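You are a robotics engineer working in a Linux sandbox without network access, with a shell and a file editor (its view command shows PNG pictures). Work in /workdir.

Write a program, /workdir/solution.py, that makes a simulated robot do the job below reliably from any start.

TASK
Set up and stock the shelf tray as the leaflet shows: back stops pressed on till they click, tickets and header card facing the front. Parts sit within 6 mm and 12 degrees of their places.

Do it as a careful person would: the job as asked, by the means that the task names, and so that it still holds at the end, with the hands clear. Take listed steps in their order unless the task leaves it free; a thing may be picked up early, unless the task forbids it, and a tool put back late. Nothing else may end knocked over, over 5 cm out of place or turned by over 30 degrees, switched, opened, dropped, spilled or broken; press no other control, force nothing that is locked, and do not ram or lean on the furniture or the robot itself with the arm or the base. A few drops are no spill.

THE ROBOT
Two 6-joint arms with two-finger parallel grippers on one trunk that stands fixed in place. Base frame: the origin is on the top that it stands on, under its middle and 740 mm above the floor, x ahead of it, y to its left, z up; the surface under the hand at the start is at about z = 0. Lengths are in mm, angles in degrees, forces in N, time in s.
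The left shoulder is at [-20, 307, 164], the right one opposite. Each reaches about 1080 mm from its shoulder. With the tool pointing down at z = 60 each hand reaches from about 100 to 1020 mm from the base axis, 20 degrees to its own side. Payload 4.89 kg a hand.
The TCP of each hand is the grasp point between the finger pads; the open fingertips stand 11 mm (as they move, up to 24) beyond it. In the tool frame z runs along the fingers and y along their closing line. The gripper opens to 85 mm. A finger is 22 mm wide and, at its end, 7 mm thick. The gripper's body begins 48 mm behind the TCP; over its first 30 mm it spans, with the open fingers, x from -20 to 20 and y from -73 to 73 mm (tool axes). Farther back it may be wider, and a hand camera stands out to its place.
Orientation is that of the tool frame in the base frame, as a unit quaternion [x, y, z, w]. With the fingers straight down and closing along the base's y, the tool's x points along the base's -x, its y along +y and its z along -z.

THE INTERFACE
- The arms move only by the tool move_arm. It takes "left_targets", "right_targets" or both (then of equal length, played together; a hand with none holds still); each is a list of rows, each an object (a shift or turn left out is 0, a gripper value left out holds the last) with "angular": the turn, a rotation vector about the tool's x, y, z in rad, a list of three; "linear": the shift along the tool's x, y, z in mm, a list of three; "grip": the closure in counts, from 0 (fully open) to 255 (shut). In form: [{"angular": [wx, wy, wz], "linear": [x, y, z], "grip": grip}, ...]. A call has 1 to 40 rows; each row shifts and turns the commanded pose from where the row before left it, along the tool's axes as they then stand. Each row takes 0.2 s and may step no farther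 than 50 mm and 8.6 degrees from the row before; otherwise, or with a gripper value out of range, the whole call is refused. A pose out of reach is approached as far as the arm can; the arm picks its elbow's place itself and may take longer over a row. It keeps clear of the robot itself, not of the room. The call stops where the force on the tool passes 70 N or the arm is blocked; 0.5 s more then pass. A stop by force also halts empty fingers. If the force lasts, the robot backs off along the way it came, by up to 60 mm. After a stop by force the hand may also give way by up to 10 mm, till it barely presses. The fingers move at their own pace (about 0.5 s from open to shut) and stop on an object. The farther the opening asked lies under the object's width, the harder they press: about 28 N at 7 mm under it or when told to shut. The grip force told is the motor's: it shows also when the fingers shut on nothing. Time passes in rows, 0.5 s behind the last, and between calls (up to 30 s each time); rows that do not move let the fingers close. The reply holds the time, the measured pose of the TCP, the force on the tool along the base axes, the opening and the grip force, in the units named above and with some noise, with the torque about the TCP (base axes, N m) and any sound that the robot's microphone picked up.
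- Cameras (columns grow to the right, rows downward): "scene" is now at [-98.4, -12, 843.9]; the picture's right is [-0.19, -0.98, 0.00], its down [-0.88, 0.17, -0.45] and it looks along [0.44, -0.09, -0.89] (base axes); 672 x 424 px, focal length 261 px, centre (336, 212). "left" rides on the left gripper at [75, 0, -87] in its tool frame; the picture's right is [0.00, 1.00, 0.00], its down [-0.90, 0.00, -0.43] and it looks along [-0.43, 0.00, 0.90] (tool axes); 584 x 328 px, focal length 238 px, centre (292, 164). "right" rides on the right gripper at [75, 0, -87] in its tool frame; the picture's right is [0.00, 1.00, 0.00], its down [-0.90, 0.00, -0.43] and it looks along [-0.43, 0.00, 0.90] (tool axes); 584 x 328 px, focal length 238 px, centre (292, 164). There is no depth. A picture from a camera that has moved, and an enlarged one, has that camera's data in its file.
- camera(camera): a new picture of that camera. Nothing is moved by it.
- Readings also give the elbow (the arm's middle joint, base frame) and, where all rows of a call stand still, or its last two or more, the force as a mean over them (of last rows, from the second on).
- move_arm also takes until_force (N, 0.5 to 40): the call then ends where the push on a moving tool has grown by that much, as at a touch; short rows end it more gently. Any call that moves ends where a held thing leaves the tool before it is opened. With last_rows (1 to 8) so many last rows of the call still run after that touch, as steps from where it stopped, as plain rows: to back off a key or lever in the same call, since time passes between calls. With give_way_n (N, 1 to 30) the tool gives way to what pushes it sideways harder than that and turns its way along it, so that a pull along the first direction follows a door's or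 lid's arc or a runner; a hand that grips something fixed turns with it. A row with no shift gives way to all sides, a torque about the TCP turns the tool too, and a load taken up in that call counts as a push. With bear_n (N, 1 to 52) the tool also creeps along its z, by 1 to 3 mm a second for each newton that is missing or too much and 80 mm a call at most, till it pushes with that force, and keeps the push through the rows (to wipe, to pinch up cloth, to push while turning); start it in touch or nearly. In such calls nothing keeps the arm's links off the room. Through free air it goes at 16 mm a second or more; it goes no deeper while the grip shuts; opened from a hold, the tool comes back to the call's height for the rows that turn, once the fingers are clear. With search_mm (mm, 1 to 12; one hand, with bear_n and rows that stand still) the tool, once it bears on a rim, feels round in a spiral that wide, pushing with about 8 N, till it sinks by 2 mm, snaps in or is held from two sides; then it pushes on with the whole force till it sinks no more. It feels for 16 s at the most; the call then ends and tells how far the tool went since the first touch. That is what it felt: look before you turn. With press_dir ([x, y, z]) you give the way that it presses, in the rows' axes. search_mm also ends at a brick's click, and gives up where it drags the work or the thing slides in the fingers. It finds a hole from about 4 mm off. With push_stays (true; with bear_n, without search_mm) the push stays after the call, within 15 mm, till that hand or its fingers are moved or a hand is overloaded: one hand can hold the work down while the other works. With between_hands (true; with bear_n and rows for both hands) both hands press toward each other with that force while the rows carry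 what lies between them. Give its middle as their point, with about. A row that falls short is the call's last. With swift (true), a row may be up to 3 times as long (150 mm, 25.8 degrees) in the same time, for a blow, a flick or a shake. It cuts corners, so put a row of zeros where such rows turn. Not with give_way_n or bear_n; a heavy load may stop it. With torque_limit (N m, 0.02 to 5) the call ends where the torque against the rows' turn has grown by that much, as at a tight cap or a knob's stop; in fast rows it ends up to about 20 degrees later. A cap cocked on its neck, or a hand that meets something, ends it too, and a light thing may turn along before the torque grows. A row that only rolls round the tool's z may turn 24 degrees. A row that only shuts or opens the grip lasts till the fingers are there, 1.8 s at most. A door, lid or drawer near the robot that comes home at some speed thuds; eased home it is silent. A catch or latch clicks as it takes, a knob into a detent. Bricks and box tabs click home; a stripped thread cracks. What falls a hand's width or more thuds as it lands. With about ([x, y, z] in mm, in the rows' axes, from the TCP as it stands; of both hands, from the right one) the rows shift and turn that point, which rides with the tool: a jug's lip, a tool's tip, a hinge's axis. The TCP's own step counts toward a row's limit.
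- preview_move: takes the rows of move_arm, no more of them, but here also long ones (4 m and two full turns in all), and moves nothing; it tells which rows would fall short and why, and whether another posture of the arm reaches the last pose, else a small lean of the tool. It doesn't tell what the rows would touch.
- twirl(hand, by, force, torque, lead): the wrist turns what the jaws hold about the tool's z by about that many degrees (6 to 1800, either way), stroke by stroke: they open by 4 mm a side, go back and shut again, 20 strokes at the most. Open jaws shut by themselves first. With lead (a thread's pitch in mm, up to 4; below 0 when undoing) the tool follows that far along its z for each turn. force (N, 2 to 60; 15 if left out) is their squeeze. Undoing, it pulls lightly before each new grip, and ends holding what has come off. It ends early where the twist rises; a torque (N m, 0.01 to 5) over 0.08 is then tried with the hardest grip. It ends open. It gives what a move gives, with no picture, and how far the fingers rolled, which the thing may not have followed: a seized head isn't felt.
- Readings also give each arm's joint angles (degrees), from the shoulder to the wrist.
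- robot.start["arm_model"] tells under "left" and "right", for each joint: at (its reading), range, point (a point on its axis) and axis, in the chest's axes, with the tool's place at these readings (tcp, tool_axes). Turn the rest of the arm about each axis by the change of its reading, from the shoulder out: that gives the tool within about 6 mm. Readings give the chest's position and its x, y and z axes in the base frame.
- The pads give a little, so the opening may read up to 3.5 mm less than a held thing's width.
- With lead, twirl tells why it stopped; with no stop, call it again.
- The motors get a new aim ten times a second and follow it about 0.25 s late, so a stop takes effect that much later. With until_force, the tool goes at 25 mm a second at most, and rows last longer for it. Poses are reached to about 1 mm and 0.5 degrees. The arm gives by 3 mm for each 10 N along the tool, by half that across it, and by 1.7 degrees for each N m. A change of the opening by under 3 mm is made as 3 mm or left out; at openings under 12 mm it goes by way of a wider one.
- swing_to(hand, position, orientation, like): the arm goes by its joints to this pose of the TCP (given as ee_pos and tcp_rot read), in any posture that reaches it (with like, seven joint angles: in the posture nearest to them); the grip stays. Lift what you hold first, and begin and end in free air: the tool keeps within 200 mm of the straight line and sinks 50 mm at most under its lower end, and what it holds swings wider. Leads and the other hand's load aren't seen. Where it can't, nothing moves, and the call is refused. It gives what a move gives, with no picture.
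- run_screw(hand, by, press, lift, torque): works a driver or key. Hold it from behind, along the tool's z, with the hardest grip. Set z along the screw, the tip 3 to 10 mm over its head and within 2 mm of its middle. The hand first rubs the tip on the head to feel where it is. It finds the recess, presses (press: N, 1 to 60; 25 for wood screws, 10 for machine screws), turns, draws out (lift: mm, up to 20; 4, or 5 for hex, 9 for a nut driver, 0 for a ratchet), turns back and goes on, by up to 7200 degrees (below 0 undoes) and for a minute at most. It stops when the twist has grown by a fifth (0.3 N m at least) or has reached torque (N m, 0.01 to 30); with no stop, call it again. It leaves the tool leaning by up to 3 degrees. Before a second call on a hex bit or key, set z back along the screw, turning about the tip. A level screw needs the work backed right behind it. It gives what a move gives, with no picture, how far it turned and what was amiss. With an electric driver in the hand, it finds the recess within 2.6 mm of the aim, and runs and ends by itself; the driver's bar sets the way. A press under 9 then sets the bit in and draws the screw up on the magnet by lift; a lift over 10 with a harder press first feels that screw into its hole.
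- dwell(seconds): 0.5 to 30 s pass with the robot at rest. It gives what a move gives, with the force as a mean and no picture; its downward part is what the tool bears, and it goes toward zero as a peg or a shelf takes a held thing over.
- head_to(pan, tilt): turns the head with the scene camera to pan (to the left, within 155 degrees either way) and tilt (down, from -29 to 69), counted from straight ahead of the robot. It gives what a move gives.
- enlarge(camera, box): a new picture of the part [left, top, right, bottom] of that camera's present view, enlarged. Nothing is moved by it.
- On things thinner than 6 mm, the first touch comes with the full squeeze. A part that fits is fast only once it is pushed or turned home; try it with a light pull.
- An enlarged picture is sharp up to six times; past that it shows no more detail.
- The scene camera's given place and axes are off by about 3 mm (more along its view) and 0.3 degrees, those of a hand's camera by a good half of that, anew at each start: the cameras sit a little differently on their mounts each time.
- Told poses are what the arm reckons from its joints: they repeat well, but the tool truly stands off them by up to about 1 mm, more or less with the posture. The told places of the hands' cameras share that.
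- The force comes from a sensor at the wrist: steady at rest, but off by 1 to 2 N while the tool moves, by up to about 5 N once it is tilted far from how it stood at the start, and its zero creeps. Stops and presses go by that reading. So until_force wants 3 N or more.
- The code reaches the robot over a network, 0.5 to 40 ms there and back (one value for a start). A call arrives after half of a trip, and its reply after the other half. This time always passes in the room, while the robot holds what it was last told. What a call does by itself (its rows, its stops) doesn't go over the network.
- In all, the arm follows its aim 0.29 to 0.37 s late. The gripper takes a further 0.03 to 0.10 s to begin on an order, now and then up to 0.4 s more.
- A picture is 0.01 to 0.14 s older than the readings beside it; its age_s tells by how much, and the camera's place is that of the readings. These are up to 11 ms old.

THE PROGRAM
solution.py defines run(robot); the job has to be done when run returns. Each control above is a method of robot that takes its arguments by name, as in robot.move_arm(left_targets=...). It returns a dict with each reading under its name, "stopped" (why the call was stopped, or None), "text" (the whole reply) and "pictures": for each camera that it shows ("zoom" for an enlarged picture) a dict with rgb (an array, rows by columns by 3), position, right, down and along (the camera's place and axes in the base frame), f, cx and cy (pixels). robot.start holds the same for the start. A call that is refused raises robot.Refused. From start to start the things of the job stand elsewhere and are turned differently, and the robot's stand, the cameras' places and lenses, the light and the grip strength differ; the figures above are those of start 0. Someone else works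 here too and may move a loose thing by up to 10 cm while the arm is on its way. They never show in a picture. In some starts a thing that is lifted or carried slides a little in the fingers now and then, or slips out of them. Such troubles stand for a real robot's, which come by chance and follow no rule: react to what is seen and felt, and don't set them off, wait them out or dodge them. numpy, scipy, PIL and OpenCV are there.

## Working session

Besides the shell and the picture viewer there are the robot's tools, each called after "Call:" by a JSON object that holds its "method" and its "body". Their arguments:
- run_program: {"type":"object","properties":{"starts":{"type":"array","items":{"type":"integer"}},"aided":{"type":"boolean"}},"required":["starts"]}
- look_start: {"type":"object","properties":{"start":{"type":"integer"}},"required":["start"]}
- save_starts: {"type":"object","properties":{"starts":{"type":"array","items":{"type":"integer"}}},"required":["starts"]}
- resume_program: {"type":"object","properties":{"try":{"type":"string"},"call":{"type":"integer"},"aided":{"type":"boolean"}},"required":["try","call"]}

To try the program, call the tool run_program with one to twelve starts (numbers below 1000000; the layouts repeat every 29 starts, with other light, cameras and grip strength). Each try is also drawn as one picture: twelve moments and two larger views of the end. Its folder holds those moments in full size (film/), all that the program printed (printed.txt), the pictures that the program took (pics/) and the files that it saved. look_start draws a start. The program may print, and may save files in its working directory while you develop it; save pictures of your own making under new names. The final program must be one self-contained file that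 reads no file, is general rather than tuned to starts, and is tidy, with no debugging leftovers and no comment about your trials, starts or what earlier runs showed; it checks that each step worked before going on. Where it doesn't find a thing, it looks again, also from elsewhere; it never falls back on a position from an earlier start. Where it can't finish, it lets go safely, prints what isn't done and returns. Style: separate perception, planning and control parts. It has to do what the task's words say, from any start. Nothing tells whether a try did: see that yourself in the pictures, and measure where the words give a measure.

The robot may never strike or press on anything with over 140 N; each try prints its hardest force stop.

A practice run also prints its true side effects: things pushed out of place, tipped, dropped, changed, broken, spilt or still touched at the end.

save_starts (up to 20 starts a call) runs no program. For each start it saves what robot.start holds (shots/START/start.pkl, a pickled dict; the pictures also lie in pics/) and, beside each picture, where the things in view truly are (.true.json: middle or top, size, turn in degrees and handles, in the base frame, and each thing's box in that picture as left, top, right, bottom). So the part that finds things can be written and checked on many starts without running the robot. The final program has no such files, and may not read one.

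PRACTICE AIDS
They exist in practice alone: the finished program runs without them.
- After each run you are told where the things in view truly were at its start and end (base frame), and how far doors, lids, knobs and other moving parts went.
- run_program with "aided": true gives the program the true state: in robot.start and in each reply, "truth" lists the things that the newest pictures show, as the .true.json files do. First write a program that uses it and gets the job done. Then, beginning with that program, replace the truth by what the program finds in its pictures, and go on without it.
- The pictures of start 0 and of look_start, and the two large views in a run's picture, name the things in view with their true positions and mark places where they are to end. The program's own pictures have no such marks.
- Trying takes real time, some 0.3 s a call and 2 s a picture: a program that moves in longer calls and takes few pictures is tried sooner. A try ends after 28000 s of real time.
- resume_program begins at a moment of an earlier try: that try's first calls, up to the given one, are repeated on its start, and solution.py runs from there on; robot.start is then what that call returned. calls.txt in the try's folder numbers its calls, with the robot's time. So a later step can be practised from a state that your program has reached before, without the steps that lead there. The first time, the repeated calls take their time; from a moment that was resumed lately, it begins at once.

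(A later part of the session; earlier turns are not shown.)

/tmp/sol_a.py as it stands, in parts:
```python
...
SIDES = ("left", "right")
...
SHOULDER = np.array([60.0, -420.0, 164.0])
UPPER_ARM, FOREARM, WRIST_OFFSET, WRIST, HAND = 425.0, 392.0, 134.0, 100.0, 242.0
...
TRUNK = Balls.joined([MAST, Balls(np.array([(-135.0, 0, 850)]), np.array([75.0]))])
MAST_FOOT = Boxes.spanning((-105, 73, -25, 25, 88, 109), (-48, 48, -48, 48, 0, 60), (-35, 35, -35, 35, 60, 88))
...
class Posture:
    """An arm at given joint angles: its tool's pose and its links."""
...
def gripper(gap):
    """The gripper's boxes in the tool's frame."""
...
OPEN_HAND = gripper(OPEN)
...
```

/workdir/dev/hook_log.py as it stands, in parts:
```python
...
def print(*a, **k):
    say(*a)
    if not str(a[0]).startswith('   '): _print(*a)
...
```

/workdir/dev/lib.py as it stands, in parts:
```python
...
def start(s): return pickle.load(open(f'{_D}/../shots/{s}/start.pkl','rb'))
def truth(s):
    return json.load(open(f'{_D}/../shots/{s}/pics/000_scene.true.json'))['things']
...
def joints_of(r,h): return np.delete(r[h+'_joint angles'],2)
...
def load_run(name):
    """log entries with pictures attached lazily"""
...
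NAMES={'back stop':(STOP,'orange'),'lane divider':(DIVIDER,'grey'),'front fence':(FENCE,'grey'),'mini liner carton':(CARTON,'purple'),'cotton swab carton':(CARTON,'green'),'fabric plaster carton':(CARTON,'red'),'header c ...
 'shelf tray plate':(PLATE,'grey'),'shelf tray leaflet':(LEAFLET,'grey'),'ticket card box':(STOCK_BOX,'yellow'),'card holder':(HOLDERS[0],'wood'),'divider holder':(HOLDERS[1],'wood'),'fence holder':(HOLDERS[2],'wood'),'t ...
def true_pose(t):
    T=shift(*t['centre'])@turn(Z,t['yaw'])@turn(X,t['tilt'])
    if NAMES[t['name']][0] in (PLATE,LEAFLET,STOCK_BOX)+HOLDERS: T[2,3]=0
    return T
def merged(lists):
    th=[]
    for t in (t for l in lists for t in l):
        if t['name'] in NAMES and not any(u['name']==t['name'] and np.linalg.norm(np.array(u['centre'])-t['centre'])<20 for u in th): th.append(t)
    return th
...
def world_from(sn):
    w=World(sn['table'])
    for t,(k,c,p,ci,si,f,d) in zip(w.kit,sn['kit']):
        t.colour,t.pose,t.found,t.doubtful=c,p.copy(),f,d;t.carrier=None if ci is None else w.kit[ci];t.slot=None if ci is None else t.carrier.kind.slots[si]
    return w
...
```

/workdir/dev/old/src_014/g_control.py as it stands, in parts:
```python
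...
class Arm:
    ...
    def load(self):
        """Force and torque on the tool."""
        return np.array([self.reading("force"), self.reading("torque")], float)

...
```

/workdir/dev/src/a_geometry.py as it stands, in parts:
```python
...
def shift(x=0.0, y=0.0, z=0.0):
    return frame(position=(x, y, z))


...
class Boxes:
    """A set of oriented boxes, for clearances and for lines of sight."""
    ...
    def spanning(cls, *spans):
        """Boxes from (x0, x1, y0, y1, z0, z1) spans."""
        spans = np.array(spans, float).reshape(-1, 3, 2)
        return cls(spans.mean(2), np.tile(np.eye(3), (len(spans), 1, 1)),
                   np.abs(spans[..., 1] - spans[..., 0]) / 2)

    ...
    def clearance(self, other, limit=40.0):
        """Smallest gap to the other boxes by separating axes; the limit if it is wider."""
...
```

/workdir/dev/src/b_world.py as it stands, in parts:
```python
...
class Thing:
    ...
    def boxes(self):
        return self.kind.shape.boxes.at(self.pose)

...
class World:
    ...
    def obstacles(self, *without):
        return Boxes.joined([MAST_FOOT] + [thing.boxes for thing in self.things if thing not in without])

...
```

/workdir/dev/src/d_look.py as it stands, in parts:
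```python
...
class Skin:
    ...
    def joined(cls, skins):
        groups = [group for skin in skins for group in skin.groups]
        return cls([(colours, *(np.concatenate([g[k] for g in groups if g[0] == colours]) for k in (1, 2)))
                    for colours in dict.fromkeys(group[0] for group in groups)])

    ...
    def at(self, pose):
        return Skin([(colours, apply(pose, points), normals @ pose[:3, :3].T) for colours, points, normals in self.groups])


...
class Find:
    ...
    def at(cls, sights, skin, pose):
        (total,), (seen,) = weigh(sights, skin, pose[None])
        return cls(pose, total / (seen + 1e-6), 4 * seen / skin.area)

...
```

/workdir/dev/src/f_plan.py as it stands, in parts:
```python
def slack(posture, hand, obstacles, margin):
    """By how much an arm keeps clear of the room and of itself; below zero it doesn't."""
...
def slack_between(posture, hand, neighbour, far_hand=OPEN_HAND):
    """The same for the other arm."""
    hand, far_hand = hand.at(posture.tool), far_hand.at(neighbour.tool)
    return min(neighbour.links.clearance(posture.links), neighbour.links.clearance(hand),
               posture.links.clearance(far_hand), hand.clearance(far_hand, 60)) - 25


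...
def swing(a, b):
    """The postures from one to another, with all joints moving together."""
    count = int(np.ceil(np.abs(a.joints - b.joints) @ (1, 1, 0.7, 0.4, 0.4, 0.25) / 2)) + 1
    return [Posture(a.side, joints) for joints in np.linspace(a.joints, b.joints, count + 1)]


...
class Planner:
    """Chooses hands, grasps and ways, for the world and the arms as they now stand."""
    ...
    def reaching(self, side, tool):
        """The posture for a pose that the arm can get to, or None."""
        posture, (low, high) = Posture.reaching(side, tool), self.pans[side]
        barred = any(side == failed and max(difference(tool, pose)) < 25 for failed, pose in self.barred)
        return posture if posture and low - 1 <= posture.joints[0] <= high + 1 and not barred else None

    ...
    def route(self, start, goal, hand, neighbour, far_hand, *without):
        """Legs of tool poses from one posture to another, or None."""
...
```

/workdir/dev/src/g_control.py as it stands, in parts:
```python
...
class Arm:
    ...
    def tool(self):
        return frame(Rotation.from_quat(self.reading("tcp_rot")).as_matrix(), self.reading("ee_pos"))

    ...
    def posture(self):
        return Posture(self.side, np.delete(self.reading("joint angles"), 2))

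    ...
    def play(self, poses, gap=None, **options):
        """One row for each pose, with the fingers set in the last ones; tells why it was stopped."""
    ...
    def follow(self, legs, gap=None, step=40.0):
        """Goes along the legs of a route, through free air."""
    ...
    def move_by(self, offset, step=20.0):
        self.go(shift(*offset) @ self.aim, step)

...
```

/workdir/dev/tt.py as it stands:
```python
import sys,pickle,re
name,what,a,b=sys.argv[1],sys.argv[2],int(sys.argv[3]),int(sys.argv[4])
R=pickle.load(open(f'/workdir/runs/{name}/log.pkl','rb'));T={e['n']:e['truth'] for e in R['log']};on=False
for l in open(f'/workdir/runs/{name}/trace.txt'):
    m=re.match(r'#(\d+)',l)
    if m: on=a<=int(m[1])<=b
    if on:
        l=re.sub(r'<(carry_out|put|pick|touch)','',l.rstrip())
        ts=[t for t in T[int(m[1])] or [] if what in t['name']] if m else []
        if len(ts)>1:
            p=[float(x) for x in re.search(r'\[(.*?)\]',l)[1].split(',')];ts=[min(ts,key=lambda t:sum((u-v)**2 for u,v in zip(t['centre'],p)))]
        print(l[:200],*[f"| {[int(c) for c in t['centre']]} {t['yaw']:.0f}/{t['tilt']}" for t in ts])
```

```bash
cd /workdir/dev; python3 tt.py 021_start7 "zzz" 236 292 | cut -c1-220 | head -120; cat lib.py
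```

```text
#236 t625 r travel [359.5, -422.8, 186.7] F[0.0, -0.4, 0.4] T[0.06, 0.02, 0.0] g55.1/0.1
   fit measure<measure_round<size_up green carton [ 350.3 -544.3   44. ] 93.73 moved [1.2 0.3] -0.2 sup 0.53 186 [0.32 0.49 0.72]
   fit measure<measure_round<size_up red carton [ 321.  -327.1   44. ] 121.95 moved [ 0.5 -0.3] -0.0 sup 0.65 186 [0.23 0.28 0.63]
   fit measure<size_up purple carton [ 359.9 -421.6   44. ] -18.82 moved [0. 1.] -0.3 sup 0.74 138 [0.16 0.13 0.36]
   presence size_up purple carton 1.00/0.52
#239 t630 r feel<grip [359.5, -421.8, 97.0] F[0.0, -0.6, 0.7] T[0.08, 0.01, 0.0] g55.1/0.1
#240 t632 r set_gap<take_hold<grip [359.6, -421.8, 97.2] F[0.1, -0.8, 1.3] T[0.1, 0.0, 0.0] g41.8/7.0
#241 t633 r move_by [359.3, -421.5, 127.3] F[-0.1, -1.1, 0.3] T[0.16, -0.02, -0.04] g41.8/7.0
#242 t638 r travel [220.5, -144.7, 198.7] F[0.2, -0.5, 0.5] T[0.08, 0.01, -0.01] g41.8/6.8
   fit measure<take_aim plate [285.4 -96.    0. ] 12.83 moved [0.2 0.1] -0.0 sup 0.77 545 [0.18 0.25 0.16]
#244 t642 r feel<lower [220.4, -144.8, 120.9] F[0.4, 0.0, 0.4] T[0.0, 0.07, -0.01] g41.8/6.6
#245 t645 r feel<lower [220.2, -144.1, 109.1] F[0.0, -0.6, 1.8] T[0.08, -0.01, 0.0] g41.8/6.8 TOUCH14
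   short 0.1 [0.5 0.8] [ 0.3 -0.2 -0. ]
#246 t646 r set_gap<let_go [220.4, -145.1, 109.0] F[-0.1, -0.6, 0.9] T[0.08, -0.02, 0.0] g48.2/0.0
#247 t648 r move_by [219.5, -145.3, 189.1] F[-0.5, -0.5, 1.4] T[0.05, -0.06, -0.02] g48.2/0.0
== CARRY (after #247) red carton right right cost 2.4 from [ 321. -327.   44.] to [ 364.8 -111.6   56. ] -167 plate grasp [ 0.  0. 52.] [ 0.  0. -1.] 42.0
#248 t652 r travel [320.9, -327.2, 186.0] F[-0.3, -0.4, 1.3] T[0.03, -0.05, -0.01] g55.1/0.1
   fit measure<measure_round<size_up ticket holder [ 210.8 -424.5    0. ] 71.51 moved [-1.1  0.8] 0.3 sup 0.38 306 [0.35 0.61 0.24]
   fit measure<size_up red carton [ 321.2 -327.1   44. ] 121.95 moved [-0.2 -0.1] 0.0 sup 0.55 138 [0.15 0.17 0.39]
   presence size_up red carton 0.99/0.51
#251 t657 r feel<grip [321.4, -327.1, 96.0] F[0.4, -0.5, 1.4] T[0.07, 0.06, 0.0] g55.1/0.2
#252 t658 r set_gap<take_hold<grip [321.4, -327.1, 96.2] F[0.4, -0.7, 1.8] T[0.09, 0.02, -0.01] g41.8/6.9
#253 t660 r move_by [321.0, -327.0, 125.9] F[0.0, -0.6, 0.5] T[0.09, 0.01, -0.05] g41.8/7.3
#254 t664 r travel [364.5, -111.0, 198.0] F[0.3, -0.5, 0.8] T[0.06, 0.03, 0.0] g41.8/6.5
   fit measure<take_aim plate [285.8 -95.8   0. ] 12.88 moved [ 0.6 -0.1] 0.0 sup 0.75 667 [0.17 0.16 0.14]
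#256 t669 r feel<lower [365.2, -111.7, 120.1] F[-0.1, -0.5, 1.0] T[0.04, 0.02, 0.0] g41.8/6.8
#257 t672 r feel<lower [364.5, -111.6, 108.1] F[-0.2, -0.9, 1.8] T[0.13, -0.04, 0.01] g41.8/6.5 TOUCH14
   short 0.1 [0.7 0.1] [ 0.1 -0.2  0.3]
#258 t673 r set_gap<let_go [364.5, -111.6, 108.0] F[-0.1, -0.6, 1.3] T[0.09, 0.0, 0.0] g48.2/0.1
#259 t676 r move_by [365.0, -111.8, 187.4] F[-0.2, -0.5, 0.7] T[0.07, -0.03, -0.03] g48.2/0.0
== CARRY (after #259) green carton right right cost 2.6 from [ 350. -544.   44.] to [ 292.7 -128.    56. ] -167 plate grasp [ 0.  0. 52.] [ 0.  0. -1.] 42.0
#260 t680 r travel [350.9, -544.0, 187.5] F[0.1, -0.1, 1.0] T[-0.01, 0.03, -0.01] g55.1/0.0
   fit measure<size_up green carton [ 350.3 -543.8   44. ] 93.68 moved [ 0.5 -0.1] -0.1 sup 0.58 138 [0.13 0.18 0.39]
   presence size_up green carton 0.96/0.50
#263 t685 r feel<grip [350.3, -543.7, 95.8] F[0.0, -1.0, 1.3] T[0.11, 0.02, 0.0] g55.1/0.1
#264 t686 r set_gap<take_hold<grip [350.4, -543.8, 96.0] F[-0.3, -0.9, 2.0] T[0.06, -0.06, 0.0] g41.8/6.7
#265 t688 r move_by [350.4, -543.8, 126.1] F[0.2, -0.5, 0.8] T[0.07, 0.02, -0.03] g41.8/6.6
#266 t693 r travel [293.4, -128.0, 197.4] F[-0.1, -0.7, 0.4] T[0.08, -0.01, 0.01] g41.8/7.2
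   fit measure<take_aim plate [285.1 -96.1   0. ] 12.89 moved [-0.3 -0.2] 0.0 sup 0.77 626 [0.19 0.17 0.12]
#268 t698 r feel<lower [292.2, -127.9, 118.5] F[-0.2, -0.8, 0.5] T[0.11, 0.0, 0.0] g41.8/6.1
#269 t701 r feel<lower [292.4, -128.6, 108.0] F[0.4, -0.4, 1.2] T[0.03, 0.0, 0.0] g41.8/6.8 TOUCH13
   short 0.2 [0.  0.8] [ 0.3  0.1 -0. ]
#270 t702 r set_gap<let_go [292.4, -128.6, 108.0] F[0.0, -0.5, 1.2] T[0.07, 0.01, 0.0] g48.2/0.0
#271 t704 r move_by [292.2, -128.4, 187.5] F[-0.2, -0.3, -0.1] T[0.03, -0.01, -0.01] g48.2/0.1
#272 t708 r travel<look_from<inspect [200.8, -125.3, 687.0] F[-0.1, -1.1, 1.2] T[0.16, 0.02, -0.03] g48.2/0.1
#273 t713 l travel<look_from<inspect [258.9, -152.6, 200.2] F[0.7, 0.2, -0.4] T[-0.02, 0.11, 0.01] g85.3/0.0
#275 t719 l travel<look_from<inspect [313.7, -40.5, 200.0] F[0.3, -0.1, -0.5] T[0.01, 0.04, -0.01] g85.3/0.0
   fit measure<inspect plate [285.3 -96.1   0. ] 12.86 moved [ 0.1 -0.2] -0.0 sup 0.78 1551 [0.13 0.11 0.07]
#277 t724 l travel<look_from<inspect [198.1, 127.9, 686.4] F[0.9, -0.3, -0.6] T[0.07, 0.12, 0.0] g85.3/0.2
#278 t728 r travel<look_from<inspect [235.6, -60.2, 199.9] F[0.3, -0.5, 0.9] T[0.07, 0.04, -0.01] g85.3/0.0
#280 t734 r travel<look_from<inspect [334.8, -133.6, 198.4] F[0.0, -0.2, 0.9] T[0.01, 0.01, -0.01] g85.3/0.0
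   fit measure<inspect plate [285.1 -95.9   0. ] 12.91 moved [-0.1  0.3] 0.1 sup 0.76 1548 [0.14 0.11 0.08]
   fit inspect purple carton [ 220.5 -143.7   56. ] 12.84 moved [0.4 0.8] -0.1 sup 0.55 425 [0.22 0.24 0.62]
   fit inspect green carton [ 292.9 -128.6   56. ] -167.24 moved [-0.3  0.7] -0.2 sup 0.48 506 [0.24 0.22 0.56]
   fit inspect red carton [ 364.6 -111.4   56. ] -167.26 moved [ 0.  -0.1] -0.2 sup 0.58 428 [0.22 0.23 0.58]
#282 t744 r travel<look_from<look_at<read_print<prepare [354.0, -476.7, 170.4] F[-0.1, -0.9, 1.6] T[0.1, -0.01, -0.01] g85.3/0.0
#283 t747 r travel<look_from<look_at<read_print<prepare [311.0, -537.4, 158.5] F[-0.1, -0.5, 1.0] T[0.04, -0.01, 0.01] g85.3/0.0
   fit measure<read_print<prepare purple ticket [ 186.9 -495.3   24. ] 71.36 moved [0.2 0.2] -0.2 sup 0.82 76 [0.15 0.15 0.63]
   print purple ticket 1 votes 0 head -109 up 1.00
#285 t754 r travel<look_from<look_at<read_print<prepare [193.0, -714.5, 686.3] F[0.3, -0.7, 0.5] T[0.09, 0.05, -0.05] g85.3/0.0
#286 t760 l travel<look_from<look_at<read_print<prepare [-8.0, -362.8, 198.2] F[0.0, 0.5, 0.1] T[-0.05, 0.02, 0.0] g85.3/0.1
   fit measure<read_print<prepare purple ticket [ 186.9 -495.3   24. ] -108.67 moved [-0. -0.] -0.0 sup 0.81 76 [0.15 0.16 0.63]
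   print purple ticket 2 votes 0 head -109 up 1.00
   fit measure<measure_round<find_again<read_print<prepare ticket holder [ 210.8 -424.5    0. ] 71.51 moved [0. 0.] 0.0 sup 0.00 0 [99. 99. 99.]
   presence measure_round<find_again<read_print<prepare ticket holder 0.00/0.00
   search ticket [ -69. -488.    2.] 0 0.00/0.00
   fallen red ticket 0 [ -62.8 -450.7   30.6] up [-0.24 -0.96 -0.13] head -28 None sup 0.00
   search ticket [ -65. -805.    2.] 0 0.00/0.00
   search ticket [ -65. -805.    2.] 0 0.00/0.00
   search ticket [ -65. -805.    2.] 0 0.00/0.00
   search ticket [ -65. -805.    2.] 0 0.00/0.00
   search ticket [ -65. -805.    2.] 0 0.00/0.00
   search ticket [ -65. -805.    2.] 0 0.00/0.00
   search ticket [ -65. -805.    2.] 0 0.00/0.00
   search ticket [ -65. -805.    2.] 0 0.00/0.00
   search ticket [ -65. -805.    2.] 0 0.00/0.00
   search ticket [ -65. -805.    2.] 0 0.00/0.00
   search ticket [ -65. -805.    2.] 0 0.00/0.00
   search ticket [ -65. -805.    2.] 0 0.00/0.00
   search ticket [ -65. -805.    2.] 0 0.00/0.00
   search ticket [ -65. -805.    2.] 0 0.00/0.00
   search ticket [ -65. -805.    2.] 0 0.00/0.00
   search ticket [ -65. -805.    2.] 0 0.00/0.00
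   search ticket [ -65. -805.    2.] 0 0.00/0.00
   fit measure<measure_round<find_again<read_print<prepare plate [285.1 -95.9   0. ] 12.91 moved [0. 0.] 0.0 sup 0.00 0 [99. 99. 99.]
   presence measure_round<find_again<read_print<prepare plate 0.00/0.00
   fit measure<measure_round<find_again<read_print<prepare ticket holder [ 210.8 -424.5    0. ] 71.51 moved [0. 0.] 0.0 sup 0.00 0 [99. 99. 99.]
   presence measure_round<find_again<read_print<prepare ticket holder 0.00/0.00
   search ticket [ -39. -584.    2.] 15 0.00/0.00
   fallen green ticket 0 [ -36.9 -534.7   26.9] up [ 0.33 -0.57  0.75] head 15 None sup 0.00
   search ticket [ -65. -805.    2.] 0 0.00/0.00
   search ticket [ -65. -805.    2.] 0 0.00/0.00
   search ticket [ -65. -805.    2.] 0 0.00/0.00
   search ticket [ -65. -805.    2.] 0 0.00/0.00
   search ticket [ -65. -805.    2.] 0 0.00/0.00
   search ticket [ -65. -805.    2.] 0 0.00/0.00
   search ticket [ -65. -805.    2.] 0 0.00/0.00
   search ticket [ -65. -805.    2.] 0 0.00/0.00
   search ticket [ -65. -805.    2.] 0 0.00/0.00
   search ticket [ -65. -805.    2.] 0 0.00/0.00
   search ticket [ -65. -805.    2.] 0 0.00/0.00
   search ticket [ -65. -805.    2.] 0 0.00/0.00
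   search ticket [ -65. -805.    2.] 0 0.00/0.00
   search ticket [ -65. -805.    2.] 0 0.00/0.00
   search ticket [ -65. -805.    2.] 0 0.00/0.00
   search ticket [ -65. -805.    2.] 0 0.00/0.00
   search ticket [ -65. -805.    2.] 0 0.00/0.00
   search ticket [ -65. -805.    2.] 0 0.00/0.00
   search ticket [ -65. -805.    2.] 0 0.00/0.00
   search ticket [ -65. -805.    2.] 0 0.00/0.00
   search ticket [ -65. -805.    2.] 0 0.00/0.00
   search ticket [ -65. -805.    2.] 0 0.00/0.00
   search ticket [ -65. -805.    2.] 0 0.00/0.00
   search ticket [ -65. -805.    2.] 0 0.00/0.00
   search ticket [ -65. -805.    2.] 0 0.00/0.00
   search ticket [ -65. -805.    2.] 0 0.00/0.00
   search ticket [ -65. -805.    2.] 0 0.00/0.00
   search ticket [ -65. -805.    2.] 0 0.00/0.00
   search ticket [ -65. -805.    2.] 0 0.00/0.00
   search ticket [ -65. -805.    2.] 0 0.00/0.00
import glob,os
_D=os.path.dirname(os.path.abspath(__file__))
exec(compile(''.join(open(f).read() for f in sorted(glob.glob(_D+'/src/*.py'))),'solution','exec'))
import pickle,json,time,sys
def start(s): return pickle.load(open(f'{_D}/../shots/{s}/start.pkl','rb'))
def truth(s):
    return json.load(open(f'{_D}/../shots/{s}/pics/000_scene.true.json'))['things']
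def tool_of(r,h): return frame(Rotation.from_quat(r[h+'_tcp_rot']).as_matrix(),r[h+'_ee_pos'])
def joints_of(r,h): return np.delete(r[h+'_joint angles'],2)
from PIL import Image
def load_run(name):
    """log entries with pictures attached lazily"""
    d=f'{_D}/../runs/{name}'; R=pickle.load(open(d+'/log.pkl','rb'))
    files=sorted((f for f in glob.glob(d+'/pics/*.png') if not os.path.basename(f).startswith('000_')),key=lambda f:int(os.path.basename(f).split('_')[0]))
    P=[e for e in R['log'] if 'pic' in e]
    if len(files)==len(P):
        for e,f in zip(P,files): e['file']=f
    else:
        for e,f in zip(P,files): e['file']=f
        print('picture count differs',len(files),len(P))
    R['pics']=P
    return R
def pic(e):
    p=dict(e['pic']); p['rgb']=np.array(Image.open(e['file']).convert('RGB')); return p
def robot_of(st):
    P=[Posture(h,joints_of(st,h)) for h in SIDES]
    return Boxes.joined([MAST_FOOT]+[gripper(round(st[h+'_finger_gap'])).at(tool_of(st,h)) for h in SIDES]), Balls.joined([MAST]+[p.links for p in P])
NAMES={'back stop':(STOP,'orange'),'lane divider':(DIVIDER,'grey'),'front fence':(FENCE,'grey'),'mini liner carton':(CARTON,'purple'),'cotton swab carton':(CARTON,'green'),'fabric plaster carton':(CARTON,'red'),'header card':(HEADER,'teal'),**{c+' price ticket':(TICKET,c) for c in COLOURS},
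 'shelf tray plate':(PLATE,'grey'),'shelf tray leaflet':(LEAFLET,'grey'),'ticket card box':(STOCK_BOX,'yellow'),'card holder':(HOLDERS[0],'wood'),'divider holder':(HOLDERS[1],'wood'),'fence holder':(HOLDERS[2],'wood'),'ticket holder':(HOLDERS[3],'wood')}
def true_pose(t):
    T=shift(*t['centre'])@turn(Z,t['yaw'])@turn(X,t['tilt'])
    if NAMES[t['name']][0] in (PLATE,LEAFLET,STOCK_BOX)+HOLDERS: T[2,3]=0
    return T
def merged(lists):
    th=[]
    for t in (t for l in lists for t in l):
        if t['name'] in NAMES and not any(u['name']==t['name'] and np.linalg.norm(np.array(u['centre'])-t['centre'])<20 for u in th): th.append(t)
    return th
def compare(world,th,quiet=False):
    out=[];worst=0
    for t in th:
        k,c=NAMES[t['name']];T=true_pose(t)
        m=min((x for x in world.things if x.kind is k and x.colour==c),key=lambda x:np.linalg.norm(x.pose[:3,3]-T[:3,3]),default=None)
        if m is None: out.append(f'MISS {c} {k.name}');continue
        d=np.linalg.norm(m.pose[:3,3]-T[:3,3]); a=min(difference(m.pose@turn(Z,f),T)[1] for f in ((0,) if k in (PLATE,LEAFLET) else (0,180)))
        if d>5 or a>5 or not quiet: out.append(f"{'BAD ' if d>8 or a>8 else ''}{m.name.replace(' ','_')}:{d:.0f}/{a:.0f}")
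    return ' '.join(out)
def draw(view,things,scale=1):
    im=cv2.resize(view.rgb,None,fx=scale,fy=scale,interpolation=cv2.INTER_CUBIC).copy()
    for t in things:
        for body in t.kind.shape.bodies:
            for a,b,_,_ in convex_edges(body):
                p,s=view.project(apply(t.pose,[a,b]))
                if s.min()>0.02 and np.abs(p).max()<5000: cv2.line(im,tuple((p[0]*scale*4-2).astype(int)),tuple((p[1]*scale*4-2).astype(int)),(0,255,255),1,cv2.LINE_AA,2)
    return im
def views_of(R,entries,errors=False):
    L={c:Lens(0.25 if c=='scene' else 1.0,R['errors'][c] if errors else np.zeros(6)) for c in ('scene','left','right')}
    for e in R['pics']:
        if e['pic']['f']<345 and ('survey' in e['tag'] or 'calib' in e['tag']): View(pic(e),L[e['side']],*robot_of(e['state'])).balance()
    return [View(pic(e),L[e['side']],*robot_of(e['state'])) for e in entries]
PAL=dict(table=(90,60,40),wood=(230,170,60),grey=(220,220,220),orange=(255,110,0),red=(255,0,40),purple=(160,60,255),green=(0,220,0),teal=(0,200,220),yellow=(255,255,0))
def classes(v): return sum(v.member([c])[...,None]*np.array(PAL[c]) for c in PAINTS).astype(np.uint8)
def world_from(sn):
    w=World(sn['table'])
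    for t,(k,c,p,ci,si,f,d) in zip(w.kit,sn['kit']):
        t.colour,t.pose,t.found,t.doubtful=c,p.copy(),f,d;t.carrier=None if ci is None else w.kit[ci];t.slot=None if ci is None else t.carrier.kind.slots[si]
    return w
def view_at(e,sn=None):
    sn=sn or e['world'];B,A=robot_of(e['state']);w=world_from(sn)
    if e['world']: B=Boxes.joined([B]+[w.kit[i].kind.shape.boxes.at(tool_of(e['state'],h)@p) for h,(i,p) in e['world']['holds'].items()])
    return View(pic(e),Lens(*sn['lenses'][e['side']]),B,A)Traceback (most recent call last):
  File "/workdir/dev/tt.py", line 12, in <module>
    print(l[:200],*[f"| {[int(c) for c in t['centre']]} {t['yaw']:.0f}/{t['tilt']}" for t in ts])
    ~~~~~^^^^^^^^^^^^^^^^^^^^^^^^^^^^^^^^^^^^^^^^^^^^^^^^^^^^^^^^^^^^^^^^^^^^^^^^^^^^^^^^^^^^^^^^
BrokenPipeError: [Errno 32] Broken pipe
```

View /workdir/runs/021_start7/film.png

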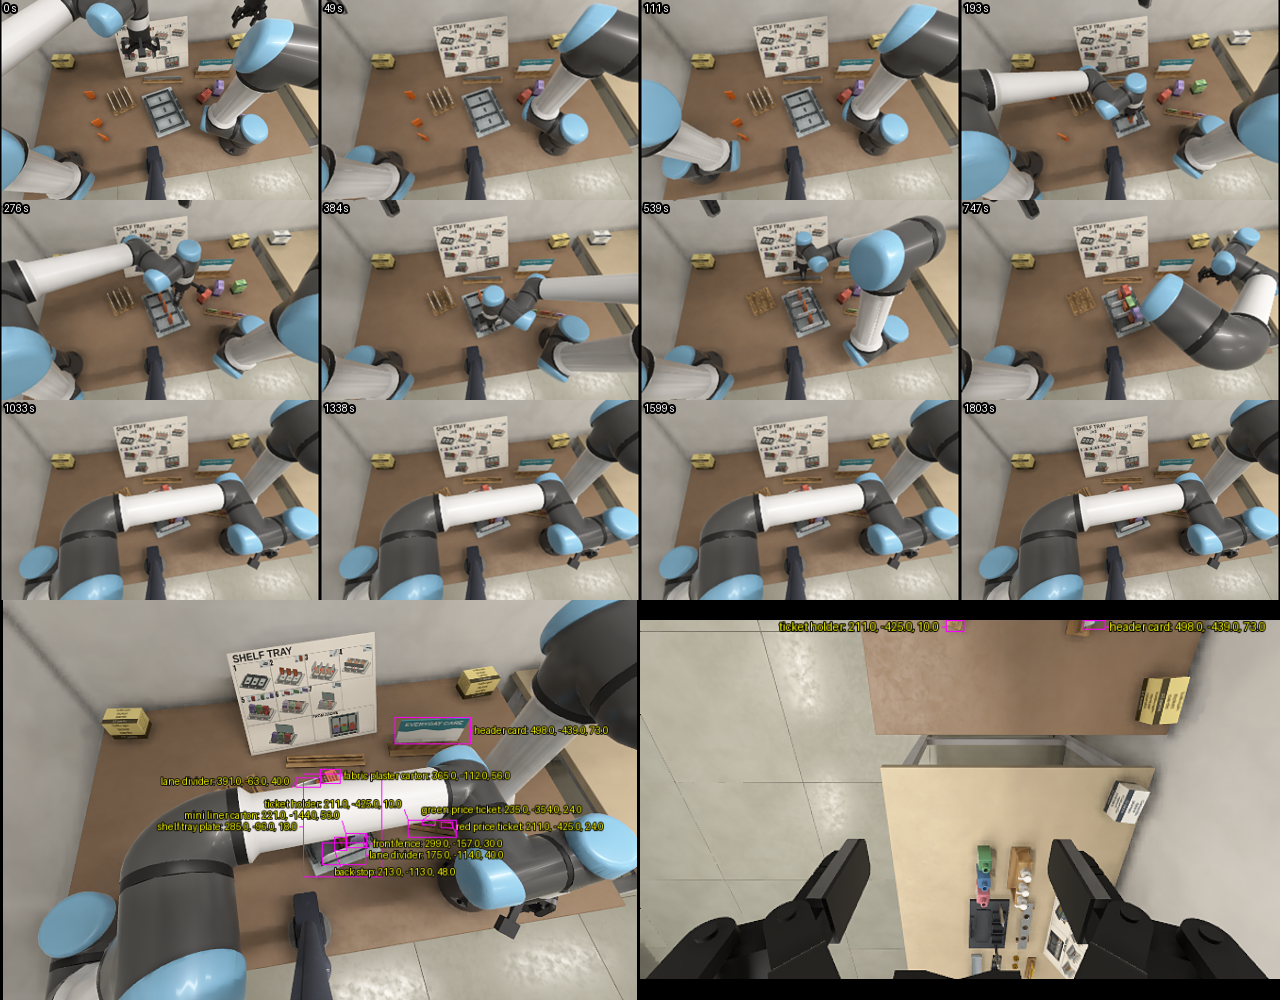

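```bash
cd /workdir/dev; cat > r1.py <<'E'
from lib import *
R=load_run('021_start7')
e=[e for e in R['log'] if e['n']==287][0]
w=world_from(e['world']); P={h:Posture(h,joints_of(e['state'],h)) for h in SIDES}
for h in SIDES: print(h,P[h].joints.round(1),P[h].tool[:3,3].round())
pl=Planner(w,P); print(pl.pans,{h:[r.joints[0] for r in pl.rests[h]] for h in SIDES})
ob=pl.obstacles()
p=P['left']
for k in range(18):
    q=Posture.reaching('left',shift(z=20*k)@p.tool)
    if q is None: print(k,None);break
    l=q.links;hand=OPEN_HAND.at(q.tool)
    print(k,q.joints.round(),round(slack(q,OPEN_HAND,ob,18),1),round(slack_between(q,OPEN_HAND,P['right']),1),'trunk',round(TRUNK.clearance(l),1))
for rest in pl.rests['left']:
    t=time.time();r=pl.route(p,rest,OPEN_HAND,P['right'],OPEN_HAND);print(rest.joints[0],r and [len(x) for x in r],round(time.time()-t,1))
E
python3 r1.py
```

```text
left [85.2 41.9 53.9 96.  90.2 46.8] [  -8. -363.  199.]
right [-90.2  -0.5  30.6  30.4  89.9  -0.2] [ 193. -715.  687.]
{'left': [np.float64(-169.8), np.float64(169.2)], 'right': [np.float64(-169.2), np.float64(169.8)]} {'left': [np.float64(-45.0), np.float64(0.0), np.float64(40.0)], 'right': [np.float64(-135.0), np.float64(-90.0), np.float64(-45.0), np.float64(0.0), np.float64(40.0)]}
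0 [85. 42. 54. 96. 90. 47.] 30 -1.6 trunk 51.1
1 [85. 42. 51. 93. 90. 47.] 30 -4.8 trunk 52.6
2 [85. 42. 49. 90. 90. 47.] 30 -18.0 trunk 53.2
3 [85. 42. 46. 87. 90. 47.] 30 -28.9 trunk 52.7
4 [85. 42. 42. 84. 90. 47.] 30 -36.6 trunk 51.0
5 [85. 42. 38. 81. 90. 47.] 30 -41.5 trunk 48.0
6 [85. 43. 34. 77. 90. 47.] 30 -45.4 trunk 43.3
7 [85. 45. 28. 73. 90. 47.] 24.5 -44.5 trunk 36.5
8 [85. 47. 21. 68. 90. 47.] 13.1 -40.6 trunk 25.1
9 None
-45.0 None 0.0
0.0 None 0.0
40.0 None 0.0
```

```bash
cd /workdir/dev; python3 tt.py 021_start1 "back stop" 53 62 | cut -c1-260; cat > r2.py <<'E'
from lib import *
R=load_run('021_start1')
sn=[e for e in R['log'] if e['n']==57][0]['world']
for n in (55,58,59,83):
    e=[e for e in R['log'] if e['n']==n][0]
    w=world_from(sn); P={h:Posture(h,joints_of(e['state'],h)) for h in SIDES}
    for h in SIDES: print(n,h,P[h].joints.round(1),P[h].tool[:3,3].round(),e['state'][h+'_elbow'])
    l=P['right'].links[Posture.FOREARM]
    print(l.centres.round().tolist())
    print('left',l.clearance(P['left'].links).round(1),'trunk',TRUNK.clearance(l).round(1),[(t.name,l.clearance(t.boxes).round()) for t in w.things if l.clearance(t.boxes)<80])
E
python3 r2.py
```

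```text
#54 t177 r travel [287.6, 408.7, 115.3] F[1.4, -0.6, 1.9] T[-0.08, 0.26, 0.16] g56.0/0.0 | [294, 416, 8] -46/96
   fit measure<measure_round<size_up divider holder [219.7 235.    0. ] -161.81 moved [0. 0.] -0.0 sup 0.00 0 [99. 99. 99.]
   presence measure_round<size_up divider holder 0.00/0.00
   fit measure<measure_round<size_up back stop [379.4 315.7   7.8] -177.71 moved [2.5 0.1] 0.1 sup 0.52 173 [0.38 0.2  0.69]
   fit measure<size_up back stop [292.6 416.7   7.8] -46.47 moved [-1.8 -0.2] 0.0 sup 0.63 177 [0.13 0.12 0.25]
   presence size_up back stop 1.00/1.19
#57 t182 r feel<grip [287.4, 411.8, 36.6] F[1.4, -0.2, 1.9] T[-0.09, 0.24, 0.11] g56.0/0.1 | [294, 416, 8] -46/96
#58 t184 r feel<grip [287.5, 412.1, 23.3] F[1.3, 0.3, 2.2] T[-0.16, 0.26, 0.06] g56.0/0.1  the right forearm leant on something, up to 7 N | [294, 416, 8] -46/96
#59 t185 r grip [287.1, 411.9, 27.0] F[0.9, -0.2, 2.3] T[-0.11, 0.25, 0.08] g56.0/0.0  the right forearm leant on something, up to 8 N | [294, 416, 8] -46/96
#60 t186 r set_gap<take_hold<grip [287.0, 412.0, 27.4] F[1.7, 0.2, 4.4] T[-0.13, 0.31, 0.08] g44.0/16.9 | [293, 417, 8] -46/96
#61 t188 r move_by [287.2, 411.9, 56.6] F[1.6, 0.4, 1.2] T[-0.1, 0.24, 0.08] g40.3/0.1 stopped in row 6 (right hand): the held thing left the tool; the commanded pose is now the measured one | [293, 419, 8] -48/96
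Setback: the back stop slipped out of the fingers.
#62 t198 r travel<look_from<look_at<look_round<find_again<prepare [599.0, -379.6, 472.0] F[0.2, -0.7, -0.6] T[0.12, 0.0, 0.01] g40.3/0.0 | [497, 328, 8] 146/96Traceback (most recent call last):
  File "/workdir/dev/r2.py", line 3, in <module>
    sn=[e for e in R['log'] if e['n']==57][0]['world']
       ~~~~~~~~~~~~~~~~~~~~~~~~~~~~~~~~~~~~~~^^^^^^^^^
KeyError: 'world'
```

```bash
cd /workdir/dev; sed -i "s/e\['n'\]==57/e['n']==56/" r2.py; python3 r2.py; grep -n "forearm" ../runs/020_start1/trace.txt | cut -c1-250
```

```text
55 left [40.3 -0.2 30.6 30.5 90.2  0.4] [201. 126. 685.] [53.9, 416.0, 589.2]
55 right [ 70.9  47.5  78.4 167.2 108.7  20.3] [287. 409. 115.] [155.9, -122.1, 450.9]
[[149.0, -141.0, 466.0], [159.0, -111.0, 443.0], [170.0, -82.0, 421.0], [180.0, -53.0, 398.0], [190.0, -22.0, 375.0], [199.0, 3.0, 356.0], [208.0, 28.0, 336.0], [216.0, 53.0, 317.0], [225.0, 78.0, 298.0], [234.0, 103.0, 279.0]]
left 234.1 trunk 181.1 []
58 left [40.3 -0.2 30.6 30.5 90.2  0.4] [201. 126. 685.] [53.9, 416.0, 589.2]
58 right [ 71.   56.   78.  175.5 108.8  20.4] [287. 412.  24.] [168.0, -84.9, 402.0]
[[162.0, -102.0, 419.0], [171.0, -76.0, 392.0], [180.0, -49.0, 366.0], [189.0, -23.0, 339.0], [199.0, 4.0, 311.0], [206.0, 26.0, 289.0], [214.0, 48.0, 266.0], [222.0, 71.0, 243.0], [229.0, 93.0, 220.0], [237.0, 115.0, 198.0]]
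left 209.5 trunk 173.4 []
59 left [40.3 -0.2 30.6 30.5 90.2  0.4] [201. 126. 685.] [53.9, 416.0, 589.2]
59 right [ 71.   55.6  78.1 175.  108.8  20.4] [287. 412.  27.] [168.1, -85.9, 404.0]
[[162.0, -103.0, 421.0], [171.0, -77.0, 395.0], [180.0, -51.0, 368.0], [189.0, -25.0, 342.0], [198.0, 3.0, 314.0], [206.0, 25.0, 292.0], [214.0, 47.0, 269.0], [221.0, 70.0, 246.0], [229.0, 92.0, 224.0], [237.0, 115.0, 201.0]]
left 210.2 trunk 173.6 []
83 left [40.6 -0.1 30.4 30.4 90.3  0.9] [199. 126. 686.] [55.0, 415.0, 588.9]
83 right [ 71.6  56.4  77.2 174.6 110.5  21.9] [285. 414.  23.] [165.1, -81.9, 398.9]
[[159.0, -99.0, 416.0], [168.0, -73.0, 390.0], [177.0, -46.0, 364.0], [186.0, -20.0, 337.0], [195.0, 7.0, 310.0], [202.0, 30.0, 287.0], [210.0, 52.0, 264.0], [217.0, 75.0, 242.0], [225.0, 97.0, 219.0], [232.0, 120.0, 197.0]]
left 203.3 trunk 169.3 []
65:#58 t190 r feel<grip<pick<carry_out [287.8, 412.5, 25.5] F[1.6, 0.1, 1.9] T[-0.12, 0.26, 0.1] g56.0/0.0  the right forearm leant on something, up to 20 N
66:#59 t190 r grip<pick<carry_out [287.7, 411.3, 26.2] F[0.7, 0.8, 2.1] T[-0.22, 0.21, -0.02] g56.0/0.0  the right forearm leant on something, up to 20 N
```

```bash
cd /workdir/dev; cat > r2.py <<'E'
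from lib import *
R=load_run('021_start1')
sn=[e for e in R['log'] if e['n']==56][0]['world']
for n in (57,58,):
    e=[e for e in R['log'] if e['n']==n][0]
    w=world_from(sn); P={h:Posture(h,joints_of(e['state'],h)) for h in SIDES}
    l=P['right'].links
    for i in range(34,len(l.radii)):
        b=l[i:i+1];print(i,b.centres.round(),b.radii,[(t.name,b.clearance(t.boxes).round()) for t in w.things if b.clearance(t.boxes)<50],b.clearance(P['left'].links).round(),b.clearance(gripper(56).at(P['right'].tool)).round())
for n in (52,56,57,58,59,60,61,62,63):
    e=[e for e in R['log'] if e['n']==n][0]
    print(n,[(t['name'][-6:],t['centre'],t['yaw'],t['tilt']) for t in e['truth'] or [] if 'divider' in t['name']])
E
python3 r2.py
```

```text
34 [[221.  68. 254.]] [42.] [] 244.0 231.0
35 [[229.  91. 232.]] [42.] [] 227.0 200.0
36 [[236. 114. 210.]] [42.] [] 212.0 170.0
37 [[244. 136. 187.]] [42.] [] 200.0 141.0
38 [[252. 159. 165.]] [42.] [] 190.0 113.0
39 [[260. 182. 143.]] [42.] [('divider', np.float64(49.0)), ('divider', np.float64(38.0))] 184.0 87.0
40 [[279. 175. 143.]] [42.] [('divider', np.float64(41.0))] 204.0 100.0
41 [[244. 187. 143.]] [42.] [('divider', np.float64(45.0)), ('divider', np.float64(38.0))] 168.0 78.0
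42 [[209. 199. 143.]] [42.] [('divider', np.float64(50.0)), ('divider', np.float64(39.0)), ('divider', np.float64(40.0))] 133.0 65.0
43 [[174. 211. 143.]] [42.] [('divider', np.float64(41.0)), ('divider', np.float64(38.0)), ('divider', np.float64(48.0))] 98.0 65.0
44 [[140. 223. 143.]] [42.] [('divider', np.float64(45.0)), ('divider', np.float64(50.0))] 63.0 76.0
45 [[137. 215. 135.]] [42.] [('divider', np.float64(41.0)), ('divider', np.float64(43.0))] 68.0 82.0
46 [[144. 236. 155.]] [42.] [] 58.0 68.0
47 [[152. 258. 175.]] [42.] [] 53.0 61.0
48 [[159. 280. 195.]] [42.] [] 53.0 60.0
49 [[167. 301. 215.]] [42.] [] 57.0 60.0
50 [[154. 284. 223.]] [42.] [] 54.0 80.0
51 [[167. 297. 205.]] [42.] [] 57.0 55.0
52 [[179. 309. 187.]] [42.] [] 57.0 30.0
53 [[192. 321. 170.]] [42.] [] 60.0 5.0
54 [[205. 333. 152.]] [42.] [] 63.0 -20.0
34 [[222.  71. 243.]] [42.] [] 240.0 231.0
35 [[229.  93. 220.]] [42.] [] 223.0 200.0
36 [[237. 115. 198.]] [42.] [] 209.0 170.0
37 [[245. 137. 175.]] [42.] [] 198.0 140.0
38 [[252. 160. 152.]] [42.] [] 190.0 113.0
39 [[260. 182. 129.]] [42.] [('divider', np.float64(38.0)), ('divider', np.float64(25.0))] 185.0 87.0
40 [[279. 176. 129.]] [42.] [('divider', np.float64(45.0)), ('divider', np.float64(28.0))] 205.0 100.0
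41 [[244. 187. 129.]] [42.] [('divider', np.float64(32.0)), ('divider', np.float64(24.0))] 169.0 78.0
42 [[209. 199. 129.]] [42.] [('divider', np.float64(38.0)), ('divider', np.float64(25.0)), ('divider', np.float64(27.0))] 134.0 65.0
43 [[175. 211. 129.]] [42.] [('divider', np.float64(46.0)), ('divider', np.float64(29.0)), ('divider', np.float64(25.0)), ('divider', np.float64(36.0))] 99.0 65.0
44 [[140. 223. 129.]] [42.] [('divider', np.float64(41.0)), ('divider', np.float64(33.0)), ('divider', np.float64(38.0))] 65.0 76.0
45 [[137. 215. 121.]] [42.] [('divider', np.float64(40.0)), ('divider', np.float64(29.0)), ('divider', np.float64(32.0)), ('divider', np.float64(48.0))] 70.0 82.0
46 [[144. 236. 142.]] [42.] [('divider', np.float64(44.0)), ('divider', np.float64(41.0)), ('divider', np.float64(50.0))] 59.0 68.0
47 [[152. 258. 162.]] [42.] [] 52.0 61.0
48 [[159. 280. 182.]] [42.] [] 51.0 60.0
49 [[167. 301. 202.]] [42.] [] 55.0 60.0
50 [[154. 284. 210.]] [42.] [] 50.0 80.0
51 [[167. 297. 192.]] [42.] [] 54.0 55.0
52 [[179. 309. 174.]] [42.] [] 57.0 30.0
53 [[192. 321. 157.]] [42.] [] 60.0 5.0
54 [[205. 333. 139.]] [42.] [('divider', np.float64(46.0))] 63.0 -20.0
52 [('ivider', [235.0, 187.0, 36.0], 17.0, 0), ('ivider', [225.0, 219.0, 36.0], 17.0, 0), ('ivider', [215.0, 252.0, 36.0], 17.0, 0), ('ivider', [205.0, 284.0, 36.0], 17.0, 0)]
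56 [('ivider', [235.0, 187.0, 36.0], 17.0, 0), ('ivider', [225.0, 219.0, 36.0], 17.0, 0), ('ivider', [215.0, 252.0, 36.0], 17.0, 0), ('ivider', [205.0, 284.0, 36.0], 17.0, 0)]
57 [('ivider', [235.0, 187.0, 36.0], 17.0, 0), ('ivider', [225.0, 219.0, 36.0], 17.0, 0), ('ivider', [215.0, 252.0, 36.0], 17.0, 0), ('ivider', [205.0, 284.0, 36.0], 17.0, 0)]
58 [('ivider', [235.0, 187.0, 35.0], 17.0, 0), ('ivider', [225.0, 219.0, 36.0], 17.0, 0), ('ivider', [215.0, 252.0, 36.0], 17.0, 0), ('ivider', [205.0, 284.0, 36.0], 17.0, 0)]
59 [('ivider', [235.0, 187.0, 36.0], 17.0, 0), ('ivider', [225.0, 219.0, 36.0], 17.0, 0), ('ivider', [215.0, 252.0, 36.0], 17.0, 0), ('ivider', [205.0, 284.0, 36.0], 17.0, 0)]
60 [('ivider', [235.0, 187.0, 36.0], 17.0, 0), ('ivider', [225.0, 219.0, 36.0], 17.0, 0), ('ivider', [215.0, 252.0, 36.0], 17.0, 0), ('ivider', [205.0, 284.0, 36.0], 17.0, 0)]
61 [('ivider', [235.0, 187.0, 36.0], 17.0, 0), ('ivider', [225.0, 219.0, 36.0], 17.0, 0), ('ivider', [215.0, 252.0, 36.0], 17.0, 0), ('ivider', [205.0, 284.0, 36.0], 17.0, 0)]
62 [('ivider', [235.0, 187.0, 36.0], 17.0, 0), ('ivider', [225.0, 219.0, 36.0], 17.0, 0), ('ivider', [215.0, 252.0, 36.0], 17.0, 0), ('ivider', [205.0, 284.0, 36.0], 17.0, 0)]
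63 [('ivider', [235.0, 187.0, 36.0], 17.0, 0), ('ivider', [225.0, 219.0, 36.0], 17.0, 0), ('ivider', [215.0, 252.0, 36.0], 17.0, 0), ('ivider', [205.0, 284.0, 36.0], 17.0, 0)]
```

```bash
cd /workdir/dev; python3 - <<'E'
from lib import *
for t in truth(7): print(t['name'],t['centre'],t['size'])
r=start(7)
for h in SIDES: print(joints_of(r,h), r[h+'_ee_pos'])
E
cat > hook_probe.py <<'E'


def MAIN(job):
    arm = job.arms['left']
    arm.move_by(100 * Z)
    def goto(j):
        arm.follow([[p.tool for p in swing(arm.posture, Posture('left', j))]], step=30)
    goto((arm.posture.joints[0], 0, 30, 30, 90, 0))
    # pan, reach of the forearm's end, tool tilt forward, lean
    for pan, out, tilt, lean in ((0, 700, 100, 90), (0, 500, 100, 90), (0, 330, 100, 90)):
        def joints(height):
            up = height - SHOULDER[2]
            c = (out ** 2 + up ** 2 - UPPER_ARM ** 2 - FOREARM ** 2) / (2 * UPPER_ARM * FOREARM); b = np.arccos(c)
            lift = np.arctan2(out, up) - np.arctan2(FOREARM * np.sin(b), UPPER_ARM + FOREARM * c)
            return (pan, np.degrees(lift), np.degrees(b), np.degrees(lift + b) + tilt, lean, 0)
        if out > 600: continue
        goto(joints(350)); goto(joints(110))
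        for h in np.arange(100, 25, -2.0):
            arm.play([Posture('left', joints(h)).tool])
            l = arm.posture.links; low = l.centres[10:, 2] - l.radii[10:]
            if 'leant' in arm.readings['text'] or arm.readings['stopped']:
                print('touch', out, h, arm.posture.joints.round(1), 'fore angle', round(sum(arm.posture.joints[1:3]), 1), 'lowest', 10 + low.argmin(), low.min().round(1), arm.readings['text'].split('\n')[-1][-100:], arm.readings['stopped'])
                break
        goto(joints(350))
E
```

```text
shelf tray plate [285.0, -96.0, 18.0] [270.0, 190.0, 36.0]
lane divider [402.0, 100.0, 36.0] [120.0, 4.0, 55.0]
lane divider [390.0, 132.0, 36.0] [120.0, 4.0, 55.0]
lane divider [379.0, 164.0, 36.0] [120.0, 4.0, 55.0]
lane divider [367.0, 196.0, 36.0] [120.0, 4.0, 55.0]
front fence [494.0, -117.0, 26.0] [226.0, 4.0, 36.0]
header card [498.0, -439.0, 73.0] [200.0, 4.0, 130.0]
mini liner carton [360.0, -422.0, 44.0] [58.0, 42.0, 88.0]
purple price ticket [187.0, -496.0, 24.0] [50.0, 4.0, 32.0]
fabric plaster carton [321.0, -328.0, 44.0] [58.0, 42.0, 88.0]
back stop [172.0, 237.0, 36.0] [44.0, 20.0, 72.0]
back stop [255.0, 270.0, 36.0] [44.0, 20.0, 72.0]
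back stop [434.0, 316.0, 36.0] [44.0, 20.0, 72.0]
card holder [498.0, -439.0, 20.0] [225.0, 60.0, 40.0]
fence holder [494.0, -117.0, 10.0] [250.0, 45.0, 20.0]
ticket card box [723.0, -700.0, 38.0] [110.0, 65.0, 75.0]
[38.3  4.2 86.2 90.4 90.  38.2] [387.9, -9.8, 343.1]
[-28.   -0.8  95.4  94.6  90.  -28. ] [551.0, -529.2, 315.6]
```

```bash
cd /workdir/dev; cat feas.py | head -40; cat > r3.py <<'E'
from lib import *
def joints(pan,out,height,tilt=100):
    up = height - SHOULDER[2]
    c = (out ** 2 + up ** 2 - UPPER_ARM ** 2 - FOREARM ** 2) / (2 * UPPER_ARM * FOREARM); b = np.arccos(c)
    lift = np.arctan2(out, up) - np.arctan2(FOREARM * np.sin(b), UPPER_ARM + FOREARM * c)
    return (pan, np.degrees(lift), np.degrees(b), np.degrees(lift + b) + tilt, 90, 0)
res=[]
for s in range(29):
    th=merged([json.load(open(f))['things'] for f in glob.glob(f'../shots/{s}/pics/*.true.json')])
    if len(th)<19: continue
    B=Boxes.joined([MAST_FOOT]+[NAMES[t['name']][0].shape.boxes.at(true_pose(t)) for t in th]+[Boxes.spanning((790,2000,-2000,2000,0,2000),(-2000,2000,640,2000,0,2000))])
    for side in SIDES:
      for out in (350,500,650):
        best=max((min(Posture(side,joints(p,out,50)).links[10:].clearance(B),OPEN_HAND.at(Posture(side,joints(p,out,50)).tool).clearance(B,99)),p) for p in range(-40,100,5) if abs(Posture(side,joints(p,out,50)).links.centres[39,1])<700)
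        res.append((round(best[0]),s,side,out,best[1]))
for out in (350,500,650): print(sorted([r for r in res if r[3]==out],reverse=True)[:6])
for out in (350,500,650): print(np.round(joints(0,out,50)))
E
python3 r3.py
```

```text
from lib import *
def table_of(s):
    st=start(s);v=View(st['pictures']['scene'],Lens(),*robot_of(st));v.balance();return table_spans([v])
def world_of(s):
    th=merged([json.load(open(f'/workdir/shots/{s}/pics/000_{c}.true.json'))['things'] for c in ('scene','left','right')])
    t=table_of(s); left=round((t[1,1]-700)/50)*50+700 if t[1,1]<880 else 900
    if left<t[1,0]+1380: left=min(900,round((t[1,0]+1400)/50)*50)
    w=World(np.array([(-50,850),(left-1400,left)],float))
    for t in th:
        k,c=NAMES[t['name']];T=true_pose(t)
        if k in (PLATE,LEAFLET,STOP,CARTON): w.move(next(x for x in w.missing if x.kind is k and x.colour==c),T)
    for H in HOLDERS:
        k=H.slots[0].kind;ts=[t for t in th if NAMES[t['name']][0] is k];h=next(x for x in w.kit if x.kind is H)
        if not ts: continue
        c=np.mean([t['centre'] for t in ts],0) if len(ts)==len(H.slots) else next((t['centre'] for t in ts if 'green' in t['name']),ts[0]['centre'])
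        w.move(h,shift(*c[:2])@turn(Z,ts[0]['yaw']));left=list(k.colours)
        if len(ts)<len(H.slots):
            st=start(s);V=[View(st['pictures'][c],Lens(),*robot_of(st)) for c in ('scene','left','right')];[v.balance() for v in V];best=[]
            for q in H.slots:
                w.move(h,true_pose(ts[0])@inverse(q.seat))
                if all(min(np.linalg.norm(r.position-t['centre']) for r in w.riders(h))<8 for t in ts):
                    f=presence(V,w,h);best.append((f.share*f.looks-9*(h.boxes.clearance(w.obstacles(h,*w.riders(h)))<0),h.pose))
            w.move(h,max(best,key=lambda b:b[0])[1])
        for r in w.riders(h):
            t=min(ts,key=lambda t:np.linalg.norm(r.position-t['centre']));r.doubtful=False
            r.colour=NAMES[t['name']][1] if np.linalg.norm(r.position-t['centre'])<10 else None
        for r in w.riders(h):
            r.colour=r.colour or next((c for c in k.colours if all(x.colour!=c for x in w.riders(h))),k.colours[0])
    return w
if __name__=='__main__':
  for s in eval(sys.argv[1]):
    w=world_of(s);st=start(s);now={h:upright(h,Posture(h,joints_of(st,h)).joints[0]) for h in SIDES};out=[];t0=time.time()
    P=Planner(w,now);head=f"{s} wall{w.table[1,1]:.0f} {[np.round(P.pans[h]).astype(int).tolist() for h in SIDES]}"
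    for kind,slots in itertools.groupby(PLATE.slots,lambda q:q.kind):
        slots=list(slots);txt=''
        for n in range(12):
            empty=[q for q in slots if not w.sitting_in(q) and any(p.kind is kind and p.colour==q.colour for p in w.loose_parts)]
            if not empty: break
            P=Planner(w,now);cy=P.next_carry(empty)
            if cy is None:
[]
[]
[]
[  0.  49. 127. 276.  90.   0.]
[  0.  55. 102. 257.  90.   0.]
[  0.  65.  72. 238.  90.   0.]
```

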